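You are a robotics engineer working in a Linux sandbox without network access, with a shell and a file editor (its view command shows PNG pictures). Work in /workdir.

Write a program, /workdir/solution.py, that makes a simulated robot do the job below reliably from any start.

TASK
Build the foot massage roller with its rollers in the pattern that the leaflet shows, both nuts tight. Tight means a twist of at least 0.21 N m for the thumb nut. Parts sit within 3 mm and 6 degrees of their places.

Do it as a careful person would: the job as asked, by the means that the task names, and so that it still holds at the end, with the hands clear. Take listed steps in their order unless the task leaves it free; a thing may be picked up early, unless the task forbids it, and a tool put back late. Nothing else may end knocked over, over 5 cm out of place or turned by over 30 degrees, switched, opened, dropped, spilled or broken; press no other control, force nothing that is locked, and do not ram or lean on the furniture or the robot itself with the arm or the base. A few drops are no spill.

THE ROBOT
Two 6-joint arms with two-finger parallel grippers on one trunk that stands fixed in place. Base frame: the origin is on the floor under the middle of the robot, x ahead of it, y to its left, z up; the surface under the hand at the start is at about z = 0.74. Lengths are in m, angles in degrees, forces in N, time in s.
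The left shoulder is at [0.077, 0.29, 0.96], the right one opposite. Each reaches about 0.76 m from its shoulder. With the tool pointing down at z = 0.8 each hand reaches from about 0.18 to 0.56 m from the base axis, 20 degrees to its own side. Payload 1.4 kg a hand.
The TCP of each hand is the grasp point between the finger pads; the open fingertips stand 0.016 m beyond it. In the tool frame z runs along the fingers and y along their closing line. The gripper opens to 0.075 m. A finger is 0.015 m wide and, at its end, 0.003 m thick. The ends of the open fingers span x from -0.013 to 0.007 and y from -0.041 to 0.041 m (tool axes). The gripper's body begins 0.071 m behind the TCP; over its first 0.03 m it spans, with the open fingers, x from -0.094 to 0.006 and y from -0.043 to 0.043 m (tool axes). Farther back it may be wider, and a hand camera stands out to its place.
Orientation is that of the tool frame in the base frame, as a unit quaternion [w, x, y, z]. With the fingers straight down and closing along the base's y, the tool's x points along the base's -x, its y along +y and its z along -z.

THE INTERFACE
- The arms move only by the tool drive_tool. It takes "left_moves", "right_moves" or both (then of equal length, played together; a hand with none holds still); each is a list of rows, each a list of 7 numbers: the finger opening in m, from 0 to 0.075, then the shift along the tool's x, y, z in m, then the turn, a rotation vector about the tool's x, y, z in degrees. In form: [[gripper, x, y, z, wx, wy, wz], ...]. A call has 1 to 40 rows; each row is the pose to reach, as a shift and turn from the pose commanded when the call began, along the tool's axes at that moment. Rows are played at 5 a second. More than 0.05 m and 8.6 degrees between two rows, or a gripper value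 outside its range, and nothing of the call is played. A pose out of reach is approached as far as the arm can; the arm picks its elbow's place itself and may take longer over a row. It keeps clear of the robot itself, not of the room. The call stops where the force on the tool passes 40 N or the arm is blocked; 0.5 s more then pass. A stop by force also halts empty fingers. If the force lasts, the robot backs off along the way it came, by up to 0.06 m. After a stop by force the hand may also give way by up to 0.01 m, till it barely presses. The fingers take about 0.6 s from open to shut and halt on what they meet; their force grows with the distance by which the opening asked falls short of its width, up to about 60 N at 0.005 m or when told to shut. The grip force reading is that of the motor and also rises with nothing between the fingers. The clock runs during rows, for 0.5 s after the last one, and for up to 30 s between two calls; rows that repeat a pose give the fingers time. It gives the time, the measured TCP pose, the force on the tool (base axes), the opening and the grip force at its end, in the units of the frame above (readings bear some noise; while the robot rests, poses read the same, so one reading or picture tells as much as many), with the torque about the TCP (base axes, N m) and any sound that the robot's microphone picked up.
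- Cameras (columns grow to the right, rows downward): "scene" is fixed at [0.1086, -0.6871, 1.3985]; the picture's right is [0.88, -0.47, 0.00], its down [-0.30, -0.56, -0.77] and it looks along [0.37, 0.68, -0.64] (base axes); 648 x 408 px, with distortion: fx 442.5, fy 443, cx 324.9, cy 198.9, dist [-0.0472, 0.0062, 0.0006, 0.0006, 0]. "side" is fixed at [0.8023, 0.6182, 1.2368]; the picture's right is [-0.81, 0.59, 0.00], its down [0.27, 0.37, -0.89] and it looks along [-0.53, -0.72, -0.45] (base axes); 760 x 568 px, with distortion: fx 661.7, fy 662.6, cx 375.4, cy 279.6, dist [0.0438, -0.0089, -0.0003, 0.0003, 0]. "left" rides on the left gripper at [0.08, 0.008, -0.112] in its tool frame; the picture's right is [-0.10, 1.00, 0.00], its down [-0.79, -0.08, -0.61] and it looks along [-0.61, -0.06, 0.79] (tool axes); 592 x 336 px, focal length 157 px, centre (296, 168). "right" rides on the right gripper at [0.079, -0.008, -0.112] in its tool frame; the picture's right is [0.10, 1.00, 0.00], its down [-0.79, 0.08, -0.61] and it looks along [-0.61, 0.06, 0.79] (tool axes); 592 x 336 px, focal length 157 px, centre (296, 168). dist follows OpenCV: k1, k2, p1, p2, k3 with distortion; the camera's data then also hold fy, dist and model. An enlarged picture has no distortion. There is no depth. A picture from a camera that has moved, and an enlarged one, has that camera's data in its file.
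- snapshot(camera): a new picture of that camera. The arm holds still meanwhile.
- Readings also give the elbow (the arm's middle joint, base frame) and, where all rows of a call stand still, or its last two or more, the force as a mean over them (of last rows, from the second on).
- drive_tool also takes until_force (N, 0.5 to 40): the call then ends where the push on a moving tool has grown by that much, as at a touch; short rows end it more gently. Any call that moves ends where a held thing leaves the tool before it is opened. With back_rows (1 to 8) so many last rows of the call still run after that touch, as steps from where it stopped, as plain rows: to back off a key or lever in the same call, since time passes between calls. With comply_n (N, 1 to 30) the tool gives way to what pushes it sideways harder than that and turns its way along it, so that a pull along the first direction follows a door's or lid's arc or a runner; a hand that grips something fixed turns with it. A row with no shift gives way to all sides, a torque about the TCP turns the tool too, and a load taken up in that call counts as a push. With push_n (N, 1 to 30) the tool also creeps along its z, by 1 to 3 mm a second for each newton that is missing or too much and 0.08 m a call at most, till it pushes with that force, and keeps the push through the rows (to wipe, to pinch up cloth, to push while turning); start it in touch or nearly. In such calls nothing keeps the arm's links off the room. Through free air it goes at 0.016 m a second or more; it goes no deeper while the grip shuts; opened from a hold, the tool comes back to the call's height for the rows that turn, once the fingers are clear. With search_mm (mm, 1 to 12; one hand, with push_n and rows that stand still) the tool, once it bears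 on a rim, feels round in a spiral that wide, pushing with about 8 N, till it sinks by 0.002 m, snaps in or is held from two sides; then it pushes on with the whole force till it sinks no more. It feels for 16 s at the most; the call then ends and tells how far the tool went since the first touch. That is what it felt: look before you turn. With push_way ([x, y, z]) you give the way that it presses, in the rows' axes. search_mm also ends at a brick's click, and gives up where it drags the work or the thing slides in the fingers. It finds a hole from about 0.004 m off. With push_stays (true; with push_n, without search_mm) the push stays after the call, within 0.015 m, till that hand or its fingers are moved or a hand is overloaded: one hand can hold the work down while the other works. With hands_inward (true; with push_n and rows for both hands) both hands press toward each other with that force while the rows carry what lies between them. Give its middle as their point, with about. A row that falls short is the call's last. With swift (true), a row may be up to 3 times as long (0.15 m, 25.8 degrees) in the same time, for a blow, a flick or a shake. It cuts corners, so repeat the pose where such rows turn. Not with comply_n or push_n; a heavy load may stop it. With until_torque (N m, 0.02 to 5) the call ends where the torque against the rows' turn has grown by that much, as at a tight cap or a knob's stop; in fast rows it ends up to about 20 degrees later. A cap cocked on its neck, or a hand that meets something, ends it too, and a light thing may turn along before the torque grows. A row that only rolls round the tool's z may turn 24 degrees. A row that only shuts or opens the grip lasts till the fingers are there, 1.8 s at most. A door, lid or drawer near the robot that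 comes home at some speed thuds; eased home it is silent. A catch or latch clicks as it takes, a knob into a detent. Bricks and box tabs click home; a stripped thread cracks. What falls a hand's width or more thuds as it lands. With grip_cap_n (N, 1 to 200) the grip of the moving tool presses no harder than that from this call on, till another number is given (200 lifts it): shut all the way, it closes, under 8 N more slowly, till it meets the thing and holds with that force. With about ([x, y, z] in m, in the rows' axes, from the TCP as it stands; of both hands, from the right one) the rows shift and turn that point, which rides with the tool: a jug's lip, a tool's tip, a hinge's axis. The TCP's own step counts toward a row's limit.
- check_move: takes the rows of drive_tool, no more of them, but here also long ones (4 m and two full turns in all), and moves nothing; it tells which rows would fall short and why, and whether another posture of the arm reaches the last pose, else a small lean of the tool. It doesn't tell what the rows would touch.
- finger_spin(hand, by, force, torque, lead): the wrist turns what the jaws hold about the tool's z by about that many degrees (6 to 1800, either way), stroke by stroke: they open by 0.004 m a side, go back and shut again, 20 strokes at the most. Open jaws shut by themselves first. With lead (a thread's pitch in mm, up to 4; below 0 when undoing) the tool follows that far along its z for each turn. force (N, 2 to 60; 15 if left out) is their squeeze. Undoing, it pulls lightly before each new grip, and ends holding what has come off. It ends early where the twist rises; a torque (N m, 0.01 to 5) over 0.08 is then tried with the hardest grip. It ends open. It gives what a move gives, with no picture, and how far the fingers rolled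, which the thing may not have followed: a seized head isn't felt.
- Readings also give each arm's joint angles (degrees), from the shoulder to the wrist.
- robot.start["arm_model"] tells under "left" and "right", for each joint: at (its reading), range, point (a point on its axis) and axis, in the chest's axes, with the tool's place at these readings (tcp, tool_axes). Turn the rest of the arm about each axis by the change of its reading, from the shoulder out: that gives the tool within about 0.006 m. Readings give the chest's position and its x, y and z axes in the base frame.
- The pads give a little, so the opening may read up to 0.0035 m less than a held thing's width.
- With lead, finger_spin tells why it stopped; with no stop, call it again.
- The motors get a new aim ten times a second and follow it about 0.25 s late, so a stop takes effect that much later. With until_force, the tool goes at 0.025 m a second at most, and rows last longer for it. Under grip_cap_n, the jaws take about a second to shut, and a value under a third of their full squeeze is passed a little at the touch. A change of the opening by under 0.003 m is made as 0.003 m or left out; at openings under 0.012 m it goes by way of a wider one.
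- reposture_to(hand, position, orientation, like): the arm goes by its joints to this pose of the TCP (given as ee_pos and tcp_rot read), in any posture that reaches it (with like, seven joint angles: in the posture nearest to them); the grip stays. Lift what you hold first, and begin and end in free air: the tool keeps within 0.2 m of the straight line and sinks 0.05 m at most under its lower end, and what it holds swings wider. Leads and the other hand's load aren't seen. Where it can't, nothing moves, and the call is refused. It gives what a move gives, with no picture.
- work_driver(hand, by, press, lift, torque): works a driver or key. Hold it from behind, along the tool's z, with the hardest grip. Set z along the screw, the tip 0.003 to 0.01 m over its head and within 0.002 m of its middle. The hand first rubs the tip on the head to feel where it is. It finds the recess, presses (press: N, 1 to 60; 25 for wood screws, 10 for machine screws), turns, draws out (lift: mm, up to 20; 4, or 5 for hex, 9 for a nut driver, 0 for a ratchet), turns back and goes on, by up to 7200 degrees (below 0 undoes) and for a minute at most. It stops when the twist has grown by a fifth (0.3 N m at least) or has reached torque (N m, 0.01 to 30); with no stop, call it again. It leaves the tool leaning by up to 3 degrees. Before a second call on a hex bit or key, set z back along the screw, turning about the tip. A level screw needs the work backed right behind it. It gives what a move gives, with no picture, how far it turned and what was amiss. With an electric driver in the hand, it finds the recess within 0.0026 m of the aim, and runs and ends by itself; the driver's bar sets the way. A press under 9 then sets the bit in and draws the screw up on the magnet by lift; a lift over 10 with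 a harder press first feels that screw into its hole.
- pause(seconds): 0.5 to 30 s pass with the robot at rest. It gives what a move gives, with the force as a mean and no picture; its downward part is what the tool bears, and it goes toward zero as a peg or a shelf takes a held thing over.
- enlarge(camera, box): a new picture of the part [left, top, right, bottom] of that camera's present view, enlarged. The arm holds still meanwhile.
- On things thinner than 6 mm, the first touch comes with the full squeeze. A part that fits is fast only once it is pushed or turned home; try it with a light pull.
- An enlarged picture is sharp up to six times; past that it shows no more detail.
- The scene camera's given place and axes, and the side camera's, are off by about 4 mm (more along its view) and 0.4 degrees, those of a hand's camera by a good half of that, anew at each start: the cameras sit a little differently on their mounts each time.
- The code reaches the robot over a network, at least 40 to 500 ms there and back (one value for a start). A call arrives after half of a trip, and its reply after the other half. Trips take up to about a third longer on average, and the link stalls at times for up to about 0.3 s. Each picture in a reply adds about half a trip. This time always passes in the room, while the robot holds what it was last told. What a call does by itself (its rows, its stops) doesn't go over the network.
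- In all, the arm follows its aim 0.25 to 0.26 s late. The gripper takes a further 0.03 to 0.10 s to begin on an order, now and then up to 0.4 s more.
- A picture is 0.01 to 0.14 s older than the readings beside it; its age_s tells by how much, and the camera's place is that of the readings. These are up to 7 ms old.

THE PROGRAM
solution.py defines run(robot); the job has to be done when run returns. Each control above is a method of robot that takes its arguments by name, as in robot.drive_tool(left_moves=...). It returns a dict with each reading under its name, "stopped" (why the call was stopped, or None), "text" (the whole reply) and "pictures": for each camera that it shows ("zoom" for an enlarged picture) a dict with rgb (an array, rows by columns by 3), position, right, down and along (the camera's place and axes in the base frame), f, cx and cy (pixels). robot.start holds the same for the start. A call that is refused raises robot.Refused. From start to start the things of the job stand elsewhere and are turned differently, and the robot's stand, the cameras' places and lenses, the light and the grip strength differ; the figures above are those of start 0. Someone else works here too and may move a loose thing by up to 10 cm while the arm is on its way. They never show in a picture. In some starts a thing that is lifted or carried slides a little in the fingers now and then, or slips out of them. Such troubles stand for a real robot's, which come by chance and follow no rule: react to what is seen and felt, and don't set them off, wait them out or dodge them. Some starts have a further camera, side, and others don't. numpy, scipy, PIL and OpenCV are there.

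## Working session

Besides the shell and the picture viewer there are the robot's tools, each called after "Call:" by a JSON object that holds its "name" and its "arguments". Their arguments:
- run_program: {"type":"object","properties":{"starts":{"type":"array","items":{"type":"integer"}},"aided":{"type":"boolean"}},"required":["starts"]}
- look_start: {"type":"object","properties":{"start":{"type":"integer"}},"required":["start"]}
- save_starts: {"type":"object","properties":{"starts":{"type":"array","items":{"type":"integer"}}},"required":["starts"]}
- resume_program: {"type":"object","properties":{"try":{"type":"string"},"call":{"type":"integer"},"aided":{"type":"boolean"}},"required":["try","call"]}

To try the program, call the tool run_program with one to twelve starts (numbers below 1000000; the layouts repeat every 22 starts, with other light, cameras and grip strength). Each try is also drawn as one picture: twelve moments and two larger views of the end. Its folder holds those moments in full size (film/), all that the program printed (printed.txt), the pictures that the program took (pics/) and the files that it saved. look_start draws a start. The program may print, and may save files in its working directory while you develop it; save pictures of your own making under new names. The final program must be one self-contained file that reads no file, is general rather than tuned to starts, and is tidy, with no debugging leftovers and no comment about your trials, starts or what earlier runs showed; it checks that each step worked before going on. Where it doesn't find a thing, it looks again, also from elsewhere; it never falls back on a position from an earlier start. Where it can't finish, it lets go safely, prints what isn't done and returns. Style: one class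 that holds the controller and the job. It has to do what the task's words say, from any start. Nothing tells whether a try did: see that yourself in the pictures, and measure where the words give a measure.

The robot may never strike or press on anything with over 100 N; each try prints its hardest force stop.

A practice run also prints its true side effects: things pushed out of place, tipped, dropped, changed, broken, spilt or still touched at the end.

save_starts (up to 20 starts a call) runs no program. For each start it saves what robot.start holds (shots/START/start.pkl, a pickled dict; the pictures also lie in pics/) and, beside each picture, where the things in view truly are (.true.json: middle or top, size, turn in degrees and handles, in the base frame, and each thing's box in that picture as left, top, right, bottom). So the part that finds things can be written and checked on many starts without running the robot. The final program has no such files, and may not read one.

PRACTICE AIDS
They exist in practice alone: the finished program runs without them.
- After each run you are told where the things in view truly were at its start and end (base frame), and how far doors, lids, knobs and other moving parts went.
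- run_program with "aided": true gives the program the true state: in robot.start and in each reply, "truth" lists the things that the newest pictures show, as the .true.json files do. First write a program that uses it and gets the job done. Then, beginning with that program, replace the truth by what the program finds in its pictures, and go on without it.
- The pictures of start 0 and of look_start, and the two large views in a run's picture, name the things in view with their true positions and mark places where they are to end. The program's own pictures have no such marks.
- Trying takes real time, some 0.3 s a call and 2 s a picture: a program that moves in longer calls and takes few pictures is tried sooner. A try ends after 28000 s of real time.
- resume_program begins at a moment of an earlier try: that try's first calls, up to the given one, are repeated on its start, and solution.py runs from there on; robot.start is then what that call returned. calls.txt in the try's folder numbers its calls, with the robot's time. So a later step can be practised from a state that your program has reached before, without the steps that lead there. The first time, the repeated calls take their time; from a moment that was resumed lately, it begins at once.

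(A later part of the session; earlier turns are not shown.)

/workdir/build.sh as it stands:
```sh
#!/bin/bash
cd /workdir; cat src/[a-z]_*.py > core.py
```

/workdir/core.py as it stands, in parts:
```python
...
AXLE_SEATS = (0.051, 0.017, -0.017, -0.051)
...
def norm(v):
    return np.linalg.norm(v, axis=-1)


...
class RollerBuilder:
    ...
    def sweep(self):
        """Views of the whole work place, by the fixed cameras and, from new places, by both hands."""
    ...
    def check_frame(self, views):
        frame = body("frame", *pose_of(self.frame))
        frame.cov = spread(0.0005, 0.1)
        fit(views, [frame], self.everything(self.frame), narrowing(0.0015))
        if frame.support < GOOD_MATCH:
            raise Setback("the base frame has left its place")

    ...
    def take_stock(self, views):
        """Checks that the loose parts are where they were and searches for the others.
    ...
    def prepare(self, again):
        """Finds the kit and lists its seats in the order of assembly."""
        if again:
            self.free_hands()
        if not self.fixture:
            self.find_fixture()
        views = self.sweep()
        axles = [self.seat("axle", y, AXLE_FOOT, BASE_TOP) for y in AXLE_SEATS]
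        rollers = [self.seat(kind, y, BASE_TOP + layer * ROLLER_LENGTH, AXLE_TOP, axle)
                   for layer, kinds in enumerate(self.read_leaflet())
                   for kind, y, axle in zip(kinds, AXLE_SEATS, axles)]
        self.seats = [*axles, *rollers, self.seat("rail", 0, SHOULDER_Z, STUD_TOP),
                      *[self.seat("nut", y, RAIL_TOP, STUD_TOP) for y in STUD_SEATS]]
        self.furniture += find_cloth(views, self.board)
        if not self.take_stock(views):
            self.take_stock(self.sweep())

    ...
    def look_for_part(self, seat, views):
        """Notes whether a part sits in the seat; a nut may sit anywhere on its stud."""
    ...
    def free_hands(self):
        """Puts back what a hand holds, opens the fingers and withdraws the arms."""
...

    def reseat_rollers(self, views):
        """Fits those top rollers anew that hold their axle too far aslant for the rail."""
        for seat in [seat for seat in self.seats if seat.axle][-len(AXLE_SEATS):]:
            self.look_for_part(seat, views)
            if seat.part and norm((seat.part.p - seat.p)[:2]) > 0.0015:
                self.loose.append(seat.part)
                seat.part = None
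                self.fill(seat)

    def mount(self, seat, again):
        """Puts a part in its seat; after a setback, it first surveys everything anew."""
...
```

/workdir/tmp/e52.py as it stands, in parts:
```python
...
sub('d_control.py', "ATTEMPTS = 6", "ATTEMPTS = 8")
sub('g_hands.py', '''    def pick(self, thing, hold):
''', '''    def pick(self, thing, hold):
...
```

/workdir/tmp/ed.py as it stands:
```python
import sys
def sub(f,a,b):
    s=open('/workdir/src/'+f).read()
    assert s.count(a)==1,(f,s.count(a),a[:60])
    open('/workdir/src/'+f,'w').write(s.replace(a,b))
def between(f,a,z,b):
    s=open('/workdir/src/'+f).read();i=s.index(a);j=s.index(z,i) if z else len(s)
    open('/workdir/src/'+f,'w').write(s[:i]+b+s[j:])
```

```bash
cd /workdir; for s in 53780 54595; do echo == $s; awk '/MARK 12$/{p=1} /MARK 17$/{p=0} p' runs/043_start$s/notes.txt | grep -E "MARK [0-9]|part|choose|search|SETBACK|lower (17|0)\.[05]" | cut -c1-170; done
```

```text
== 53780
385 t508 MARK 12
385 t508 choose 12 ribbed LYING [-0.19 -0.03 -0.02] right (70, 0.012, 0, np.float64(0.028)) 3.61 3.96 0.00 10
406 t540  lower 0.00 True  off [ 0.95  1.01 -0.52] lag [ 0.67  0.51 -0.53  0.04 -0.1  -0.07] [0.0, -0.9, 2.6] 26.20
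413 t544 part ribbed True 0.66 0.83 131 [-1.57  1.5   0.73  0.25 -0.19  0.  ]
413 t544 MARK 13
413 t544 choose 13 fluted up [ 0.05  0.14 -0.  ] left (40, 0.008, 0, np.float64(0.028)) 2.07 3.88 0.02 -50
489 t624 part fluted True 0.66 0.83 81 [-0.1  -0.12  0.38 -0.27 -0.02  0.  ]
489 t624 MARK 14
489 t624 choose 14 fluted up [-0.06  0.28 -0.  ] right (40, 0.008, 0, np.float64(0.028)) 2.90 3.19 0.00 80
515 t664  lower 0.00 True  off [0.57 1.06 3.05] lag [ 0.64 -0.17  3.05  0.05 -0.06 -0.11] [-0.2, -0.6, 2.6] 26.60
524 t670 part fluted True 0.61 0.84 90 [ 0.05  0.28  0.57 -0.15  0.1  -0.  ]
524 t670 MARK 15
524 t670 choose S ribbed LYING [ 0.16  0.31 -0.02] left (-50, 0.012, 0, np.float64(0.028)) 4.40 4.56 0.00 0
552 t716 choose 15 ribbed LYING [-0.13  0.26 -0.  ] left (80, 0.008, 0, np.float64(0.028)) 3.58 6.10 0.02 -20
582 t750 part ribbed True 0.66 0.88 115 [-0.15  0.03  0.42 -0.07 -0.08  0.  ]
582 t750 MARK 16
582 t750 choose 16 rail up [-0.11 -0.01 -0.01] right (30, 0.008, 0, np.float64(0.044)) 3.68 2.87 0.00 90
610 t786  lower 17.50 True pushed off [ 0.1  -1.36 16.36] lag [-0.27 -1.44 -1.08 -0.48  0.24 -0.12] [-4.5, -1.5, -1.6] 43.20
612 t790  lower 0.00 False pushed off [ 0.08  0.4  10.3 ] lag [-0.04  1.47 10.17  1.1  -0.07 -0.12] [3.8, -0.8, 7.7] 43.20
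622 t813 NOTE search 11.87 10.95
624 t817  lower 0.00 False pushed off [1.2  0.82 9.25] lag [-0.14 -0.1   9.14  1.04 -0.15 -0.2 ] [0.5, -2.1, 8.2] 43.20
631 t838 NOTE search 9.25 11.40
633 t842  lower 0.00 False pushed off [0.86 0.6  9.2 ] lag [ 0.12 -0.36  9.16  0.44 -0.57 -0.15] [-0.4, -3.1, 7.3] 43.20
634 t844 SETBACK the rail does not go into its place
681 t904 part rail False 0.18 0.31 1293 [-1.09 -2.57  0.48 -0.2  -0.1  -0.23]
681 t904 part ribbed True 0.58 0.76 396 [-0.87  2.18  1.16  0.04 -0.36  0.  ]
681 t904 MARK 12
681 t904 choose 12 ribbed up [-0.    0.05  0.08] right (20, 0.008, 0, np.float64(0.028)) 3.37 4.23 0.00 70
697 t926  lower 0.00 True  off [-0.61  0.68  0.91] lag [ 0.44 -0.03  0.94 -0.09  0.01 -0.02] [0.1, 0.6, 2.6] 26.20
705 t932 part ribbed True 0.57 0.81 121 [-0.76  0.06  0.59 -0.48 -0.02  0.  ]
705 t932 part fluted True 0.72 0.89 306 [ 0.24  0.3   0.45  0.7  -0.04  0.  ]
705 t932 part fluted True 0.70 0.89 306 [-0.04  0.35  0.31  0.44  0.09  0.  ]
705 t932 part ribbed True 0.64 0.85 429 [-0.3   0.11  0.69  0.26 -0.19 -0.  ]
705 t932 choose 16 rail up [-0.11 -0.01 -0.01] right (30, 0.008, 0, np.float64(0.044)) 3.68 2.88 0.00 90
725 t956  lower 17.50 True  off [ 0.19  0.52 19.13] lag [ 0.02  0.46  1.64 -0.1  -0.07  0.07] [0.9, 0.2, 0.4] 43.00
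726 t959  lower 0.00 True  off [-0.38  1.29  2.06] lag [-0.55  0.78  2.07 -0.02  0.02  0.06] [-2.0, -0.7, 1.0] 43.00
732 t962 part rail True 0.64 0.74 386 [ 0.55 -0.36  0.41 -0.04  0.09  0.17]
== 54595
492 t578 MARK 12
492 t578 choose 12 ribbed up [ 0.    0.21 -0.  ] left (20, 0.008, 0, np.float64(0.028)) 1.86 2.42 0.00 -80
512 t605  lower 0.00 True  off [ 0.61 -0.8   1.25] lag [-0.08  0.26  1.26  0.05  0.06  0.01] [-0.6, 0.4, 1.0] 26.60
519 t609 part ribbed True 0.65 0.92 120 [-1.44 -2.03  0.82  0.29 -0.32 -0.  ]
519 t609 MARK 13
519 t609 choose 13 fluted up [ 0.05 -0.24 -0.  ] right (30, 0.008, 0, np.float64(0.028)) 1.88 2.46 0.00 80
538 t636  lower 0.00 True  off [ 0.75 -0.74  0.26] lag [ 0.3  -0.07  0.26 -0.01  0.01 -0.01] [-0.4, -0.3, 0.8] 26.60
545 t640 part fluted True 0.64 0.82 91 [-0.16 -0.27  0.4  -0.08 -0.22  0.  ]
545 t640 MARK 14
545 t640 choose 14 fluted up [-0.05  0.32 -0.  ] left (30, 0.008, 0, np.float64(0.028)) 1.87 2.72 0.00 -90
566 t669  lower 0.00 True  off [0.43 1.62 0.65] lag [-0.29  0.72  0.66 -0.01 -0.03  0.02] [0.1, -0.5, 2.0] 26.30
575 t675 part fluted True 0.70 0.86 91 [ 0.29 -0.14  0.26 -0.03 -0.08 -0.  ]
575 t675 MARK 15
575 t675 choose 15 ribbed up [-0.06  0.26 -0.  ] left (30, 0.008, 0, np.float64(0.028)) 1.87 3.11 0.01 -80
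608 t712 part ribbed True 0.68 0.88 112 [-0.11 -0.35  0.52  0.26 -0.04 -0.  ]
608 t712 MARK 16
608 t712 choose 16 rail up [-0.12  0.01 -0.01] right (30, 0.008, 0, np.float64(0.044)) 2.72 2.38 0.00 -270
638 t749  lower 17.50 True  off [-1.24  0.05 17.48] lag [-1.36 -0.48 -0.01 -0.23  0.06  0.06] [0.6, 0.5, 0.3] 43.30
640 t753  lower 0.00 False pushed off [-1.17  1.65 10.55] lag [ 0.09  1.4  10.45  0.9  -0.03  0.07] [-2.1, -1.4, 6.2] 43.30
650 t775 NOTE search 11.69 12.14
652 t779  lower 0.00 False pushed off [ 0.27  1.68 11.18] lag [-0.44 -0.08 11.12  0.56 -0.09 -0.18] [0.3, -2.5, 6.8] 43.30
659 t800 NOTE search 11.18 12.16
661 t804  lower 0.00 False pushed off [ 0.37  1.95 11.11] lag [-0.08  0.38 11.07  0.44 -0.05 -0.06] [-0.8, -2.9, 7.5] 43.30
662 t806 SETBACK the rail does not go into its place
708 t864 part rail False 0.19 0.29 1194 [-0.97 -0.78  0.2   0.07  0.26 -0.02]
708 t864 part ribbed True 0.62 0.83 404 [-1.14 -1.09  1.11 -0.59 -0.02 -0.  ]
708 t864 MARK 12
708 t864 choose 12 ribbed up [-0.    0.05  0.08] left (20, 0.008, 0, np.float64(0.028)) 3.06 3.73 0.00 -69
747 t905  lower 0.00 True  off [-3.04 -0.48  0.41] lag [-0.49  0.05  0.4  -0.12 -0.19 -0.04] [-0.8, 0.3, 1.2] 26.60
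755 t910 part ribbed True 0.62 0.90 102 [ 0.28 -0.23  1.1   0.49 -0.46 -0.  ]
755 t910 part fluted True 0.74 0.85 327 [-0.26  0.1   0.7  -0.27  0.16 -0.  ]
755 t910 part fluted True 0.72 0.84 301 [ 0.02  0.1   0.55 -0.24  0.27  0.  ]
755 t910 part ribbed True 0.66 0.82 374 [-0.38 -0.2   1.09 -0.34 -0.44  0.  ]
755 t910 choose 16 rail up [-0.13  0.   -0.01] right (30, 0.008, 0, np.float64(0.044)) 2.59 2.38 0.00 -270
778 t939  lower 17.50 False pushed off [ 0.35  2.75 24.16] lag [-0.15  2.51  6.53  0.91  0.1  -0.01] [0.5, -1.3, 3.5] 43.30
788 t947  lower 17.50 True  off [ 0.23  0.32 17.58] lag [ 0.1   0.53  0.04  0.19  0.08 -0.11] [-0.1, 0.4, 1.7] 43.30
789 t949  lower 0.00 True  off [0.22 0.63 0.52] lag [ 0.03  0.33  0.51 -0.07  0.12  0.04] [1.1, -0.3, 0.4] 43.30
795 t953 part rail True 0.73 0.93 335 [ 0.05  0.32  0.44 -0.01 -0.51 -0.31]
```

```bash
cd /workdir; cat > tmp/w13.py <<'E'
import glob,re,numpy as np
rows=[]
for f in sorted(glob.glob('runs/03[234]*/notes.txt')+glob.glob('runs/043*/notes.txt')):
    k=None;o={};ev=[]
    for l in open(f):
        m=re.search(r'MARK (\d+)',l)
        if m:
            if k==16: break
            k=int(m[1])
        m=re.search(r'part \w+ True .*\[(.*)\]',l)
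        if m and k in(12,13,14,15): o[k]=np.array(m[1].split(),float)[:2]
        if k==16:
            if 'lower 0.00' in l: ev.append(('T' if 'True' in l else 'F')+'p'*('pushed' in l))
            if 'SETBACK' in l: ev.append('S')
    if len(o)==4:
        j=max(o,key=lambda j:np.hypot(*o[j]));rows.append((round(float(np.hypot(*o[j])),1),j,f.split('/')[1][1:].replace('_start',':'),' '.join(ev)))
print('; '.join(' '.join(map(str,r)) for r in sorted(rows)))
E
python3 tmp/w13.py; awk '$1>=400 && $1<=413' runs/043_start53780/notes.txt | cut -c1-150;  awk '$1>=503 && $1<=519' runs/043_start54595/notes.txt | cut -c1-150; awk '$1>=413 && $1<=489' runs/043_start53780/notes.txt | grep lower| cut -c1-150
```

```text
0.6 12 33:50 Fp T; 0.8 13 32:50 Fp Fp Fp Fp S; 0.8 13 43:49705 T; 0.9 12 34:71 Tp; 0.9 14 34:100 T; 0.9 15 32:46 T; 1.0 12 32:53 T; 1.0 12 34:102 T; 1.0 12 34:46 T; 1.0 12 34:91 T; 1.0 13 43:55410 T; 1.1 12 43:47260 T; 1.1 13 34:74 T; 1.1 14 32:56 T; 1.1 14 43:56225 T; 1.2 12 34:50 Fp T; 1.3 12 33:59 T; 1.3 12 34:103 Tp; 1.3 12 43:57855 T; 1.3 12 43:60300 Tp; 1.3 15 32:65 T; 1.4 14 32:63 T; 1.5 15 34:66 T; 1.6 13 33:77 S; 1.7 12 43:59485 T; 1.7 14 32:54 T; 1.8 13 32:64 T; 1.8 13 34:77 T; 1.9 12 43:58670 T; 2.0 14 33:73 Fp Fp T; 2.2 12 32:60 Fp Fp Fp S T; 2.2 12 43:53780 Fp Fp Fp S; 2.2 12 43:61115 T; 2.2 15 32:57 T; 2.2 15 43:57040 T; 2.3 12 34:80 T; 2.4 15 32:61 Fp Fp T; 2.5 12 43:54595 Fp Fp Fp S
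402 t532 reg scene 0.53 0.21 0.24 0.08
402 t532  seen ['le', 'ri', 'sc'] [-0.34  0.6  -0.78 -0.01  0.01  0.1 ] 108 0.77
403 t534  settle 1.37 1 0.45
404 t537  lower 36.00 True  off [ 0.19  0.68 33.69] lag [ 0.18  0.75 -2.26 -0.19  0.15 -0.07] [-0.1, -1.0, 1.1] 26.20
405 t538  lower 11.00 True  off [0.2  0.56 8.36] lag [-0.17 -0.   -2.61 -0.11  0.1   0.02] [0.6, 0.5, 1.5] 26.20
406 t540  lower 0.00 True  off [ 0.95  1.01 -0.52] lag [ 0.67  0.51 -0.53  0.04 -0.1  -0.07] [0.0, -0.9, 2.6] 26.20
407 t541  settle 1.61 1 0.71
413 t544 reg scene 0.51 0.18 0.17 0.08
413 t544 part ribbed True 0.66 0.83 131 [-1.57  1.5   0.73  0.25 -0.19  0.  ]
413 t544 MARK 13
413 t544 choose 13 fluted up [ 0.05  0.14 -0.  ] left (40, 0.008, 0, np.float64(0.028)) 2.07 3.88 0.02 -50
503 t594  seen ['le', 'ri', 'sc'] [0.81 2.61 0.79 0.31 0.19 0.37] 136 0.90
505 t597  settle 9.70 2 0.34
508 t597  seen ['le', 'ri', 'sc'] [-0.32 -1.01 -0.39  0.15 -0.09 -0.14] 141 0.91
509 t599  settle 1.70 1 1.00
510 t601  lower 36.00 True  off [ 0.2  -0.85 36.74] lag [-0.41 -0.42  0.75  0.05  0.14 -0.02] [-0.7, -0.1, 1.2] 26.60
511 t603  lower 11.00 True  off [ 0.68 -1.08 12.21] lag [ 0.41 -0.24  1.22 -0.01 -0.01 -0.01] [-0.2, -0.8, 1.3] 26.60
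512 t605  lower 0.00 True  off [ 0.61 -0.8   1.25] lag [-0.08  0.26  1.26  0.05  0.06  0.01] [-0.6, 0.4, 1.0] 26.60
513 t606  settle 0.81 1 0.34
519 t609 part ribbed True 0.65 0.92 120 [-1.44 -2.03  0.82  0.29 -0.32 -0.  ]
519 t609 MARK 13
519 t609 choose 13 fluted up [ 0.05 -0.24 -0.  ] right (30, 0.008, 0, np.float64(0.028)) 1.88 2.46 0.00 80
440 t579  lower 36.00 False pushed off [ 4.81 -6.   46.  ] lag [ 4.82 -5.36  9.73 -1.49 -1.78 -0.13] [-0.8, 0.8, 3.2] 26.20
456 t591  lower 36.00 True  off [ 0.73 -0.68 36.09] lag [ 0.39 -0.57  0.08 -0.06 -0.03 -0.03] [0.0, 0.0, 1.0] 26.20
458 t595  lower 24.00 False pushed off [ 1.92 -2.67 35.12] lag [ 1.13 -1.95 11.01 -0.61 -0.71  0.03] [0.3, -0.4, 7.2] 26.20
473 t608  lower 36.00 True  off [-1.35  0.58 34.81] lag [-1.65  0.11 -1.11  0.41  0.48 -0.08] [0.1, -0.2, 2.3] 26.20
475 t611  lower 24.00 True pushed off [-3.42  3.22 18.72] lag [-1.97  2.52 -5.17  0.7   0.53  0.06] [2.2, -1.2, 3.2] 26.20
```

```bash
cd /workdir/tmp; cat > e54.py <<'E'
from ed import *
sub('g_hands.py', '''    def reseat_rollers(self, views):
        """Fits those top rollers anew that hold their axle too far aslant for the rail."""
        for seat in [seat for seat in self.seats if seat.axle][-len(AXLE_SEATS):]:
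            self.look_for_part(seat, views)
            if seat.part and norm((seat.part.p - seat.p)[:2]) > 0.0015:
''', '''    def reseat_rollers(self, views):
        """Fits those top rollers anew that hold their axle too far aslant for the rail.

        New views come with a setback; by them the rollers are judged again, more strictly.
        """
        for seat in [seat for seat in self.seats if seat.axle][-len(AXLE_SEATS):]:
            if views:
                self.look_for_part(seat, views)
            if seat.part and norm((seat.part.p - seat.p)[:2]) > (0.0014 if views else 0.0019):
''')
sub('g_hands.py', '''        if again:
            self.free_hands()
            views = self.sweep()
            self.check_frame(views)
            self.look_for_part(seat, views)
            self.take_stock(views)
            if seat.kind == "rail" and not seat.part:
                self.reseat_rollers(views)
        if not seat.part:
''', '''        views = []
        if again:
            self.free_hands()
            views = self.sweep()
            self.check_frame(views)
            self.look_for_part(seat, views)
            self.take_stock(views)
        if not seat.part:
            if seat.kind == "rail":
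                self.reseat_rollers(views)
''')
E
python3 e54.py; cd ..; ./build.sh; cp core.py solution.py; python3 -m pyflakes solution.py 2>&1 | head; awk 'length>110' solution.py | head; wc -l solution.py; grep -n "open(\|truth\|pickle\|print(" solution.py; grep -n "Grades" -B6 -A4 solution.py; sed -n '/def examine/,/def prepare/p' solution.py; grep -h " twist" runs/043*/notes.txt | awk '{print $NF}' | sort | tr '\n' ' '; python3 -c "
print([22*(9000+411*l)+l for l in (7,12,13,0,2,4,6,9,16,18,20,21)])"
```

```text
python3.13: No module named pyflakes
1896 solution.py
1865:        print(f"Setback: {setback}.")
1874:            print(f"As {setback}, they let go where they are.")
1888:            print("The massage roller is built and both nuts are tight.")
1891:            print(f"Giving up, as {setback}. Not fitted: {undone}.")
790-# red less green, green less blue, half the brightness.
791-COLOURS = {"ribbed": (0.22, 0.38, 0.05), "fluted": (-0.38, 0.36, -0.2),
792-           "knobbly": (0.33, 0.23, -0.3), "nut": (0, 0, -0.3)}
793-PRINTED = {"ribbed": (0.18, 0.3, -0.37), "fluted": (-0.37, 0.26, -0.53),
794-           "knobbly": (0.19, 0.08, -0.59), "nut": (0, 0, -0.5)}
795-
796:# Grades of certainty that a thing is where it has been fitted.
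797-SEEN, FAIRLY_SEEN, WELL_SEEN = 0.43, 0.49, 0.55
798-
799-
800-def floor_at(board, places):
    def examine(self, thing, hold):
        """Looks at a part from right over it and refines its place; tells how surely it is there."""
        hold.arm.gap = hold.gap
        self.hover(hold.arm, hold.pose, HOVER)
        view = self.register(self.view(hold.arm.hand, around(thing, 0.02)))
        beside = [other for other in self.everything()
                  if in_sight(view.p, thing.p[None], solids([other]))[0]]
        span = 0.001 if stands_in(self.rack, thing) else 0.004
        guesses = [body(thing.kind, p, thing.R) for p in thing.p + grid(2 * span, 2 * span, 0, step=0.007)]
        score, best = max(((pin_down([view], guess, beside, span, 2), guess) for guess in guesses),
                          key=lambda entry: entry[0] - 4 * norm(entry[1].p - thing.p))
        thing.p, thing.R = pose_of(best)
        return score

    def take_stock(self, views):
        """Checks that the loose parts are where they were and searches for the others.

        What only faintly resembles a missing part gets a closer look. Tells if all are found.
        """
        wanted = [seat.kind for seat in self.seats if not seat.part]
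        known = [body("axle", self.rack.p + self.rack.R @ [0, y, RACK_LIFT]) for y in RACK_SEATS]
        known += [thing for thing in self.loose if not stands_in(self.rack, thing)]
        self.loose = []
        for thing in known:
            scenery = self.everything() + [other for other in known if other is not thing]
            if thing.kind in wanted and pin_down(views, thing, scenery, 0.001) > SEEN:
                wanted.remove(thing.kind)
                self.loose.append(thing)
        found, doubtful, missing = find_parts(views, wanted, self.board, self.everything())
        self.loose += found
        for thing in doubtful[:CLOSER_LOOKS]:
            if thing.kind in missing and is_apart(thing, self.loose):
                holds = self.holds(thing, (HOVER, HOVER / 2)).values()
                if holds and self.examine(thing, min(holds, key=lambda hold: hold.cost)) > FAIRLY_SEEN:
                    missing.remove(thing.kind)
                    self.loose.append(thing)
        return not missing

    def prepare(self, again):
0.25 0.34 0.47 0.47 0.47 0.47 0.48 0.48 0.48 0.49 0.49 0.49 0.49 0.51 0.51 0.52 0.52 0.52 0.53 0.53 0.53 0.55 0.55 0.56 0.56 0.65 [261301, 306516, 315559, 198000, 216086, 234172, 252258, 279387, 342688, 360774, 378860, 387903]
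```

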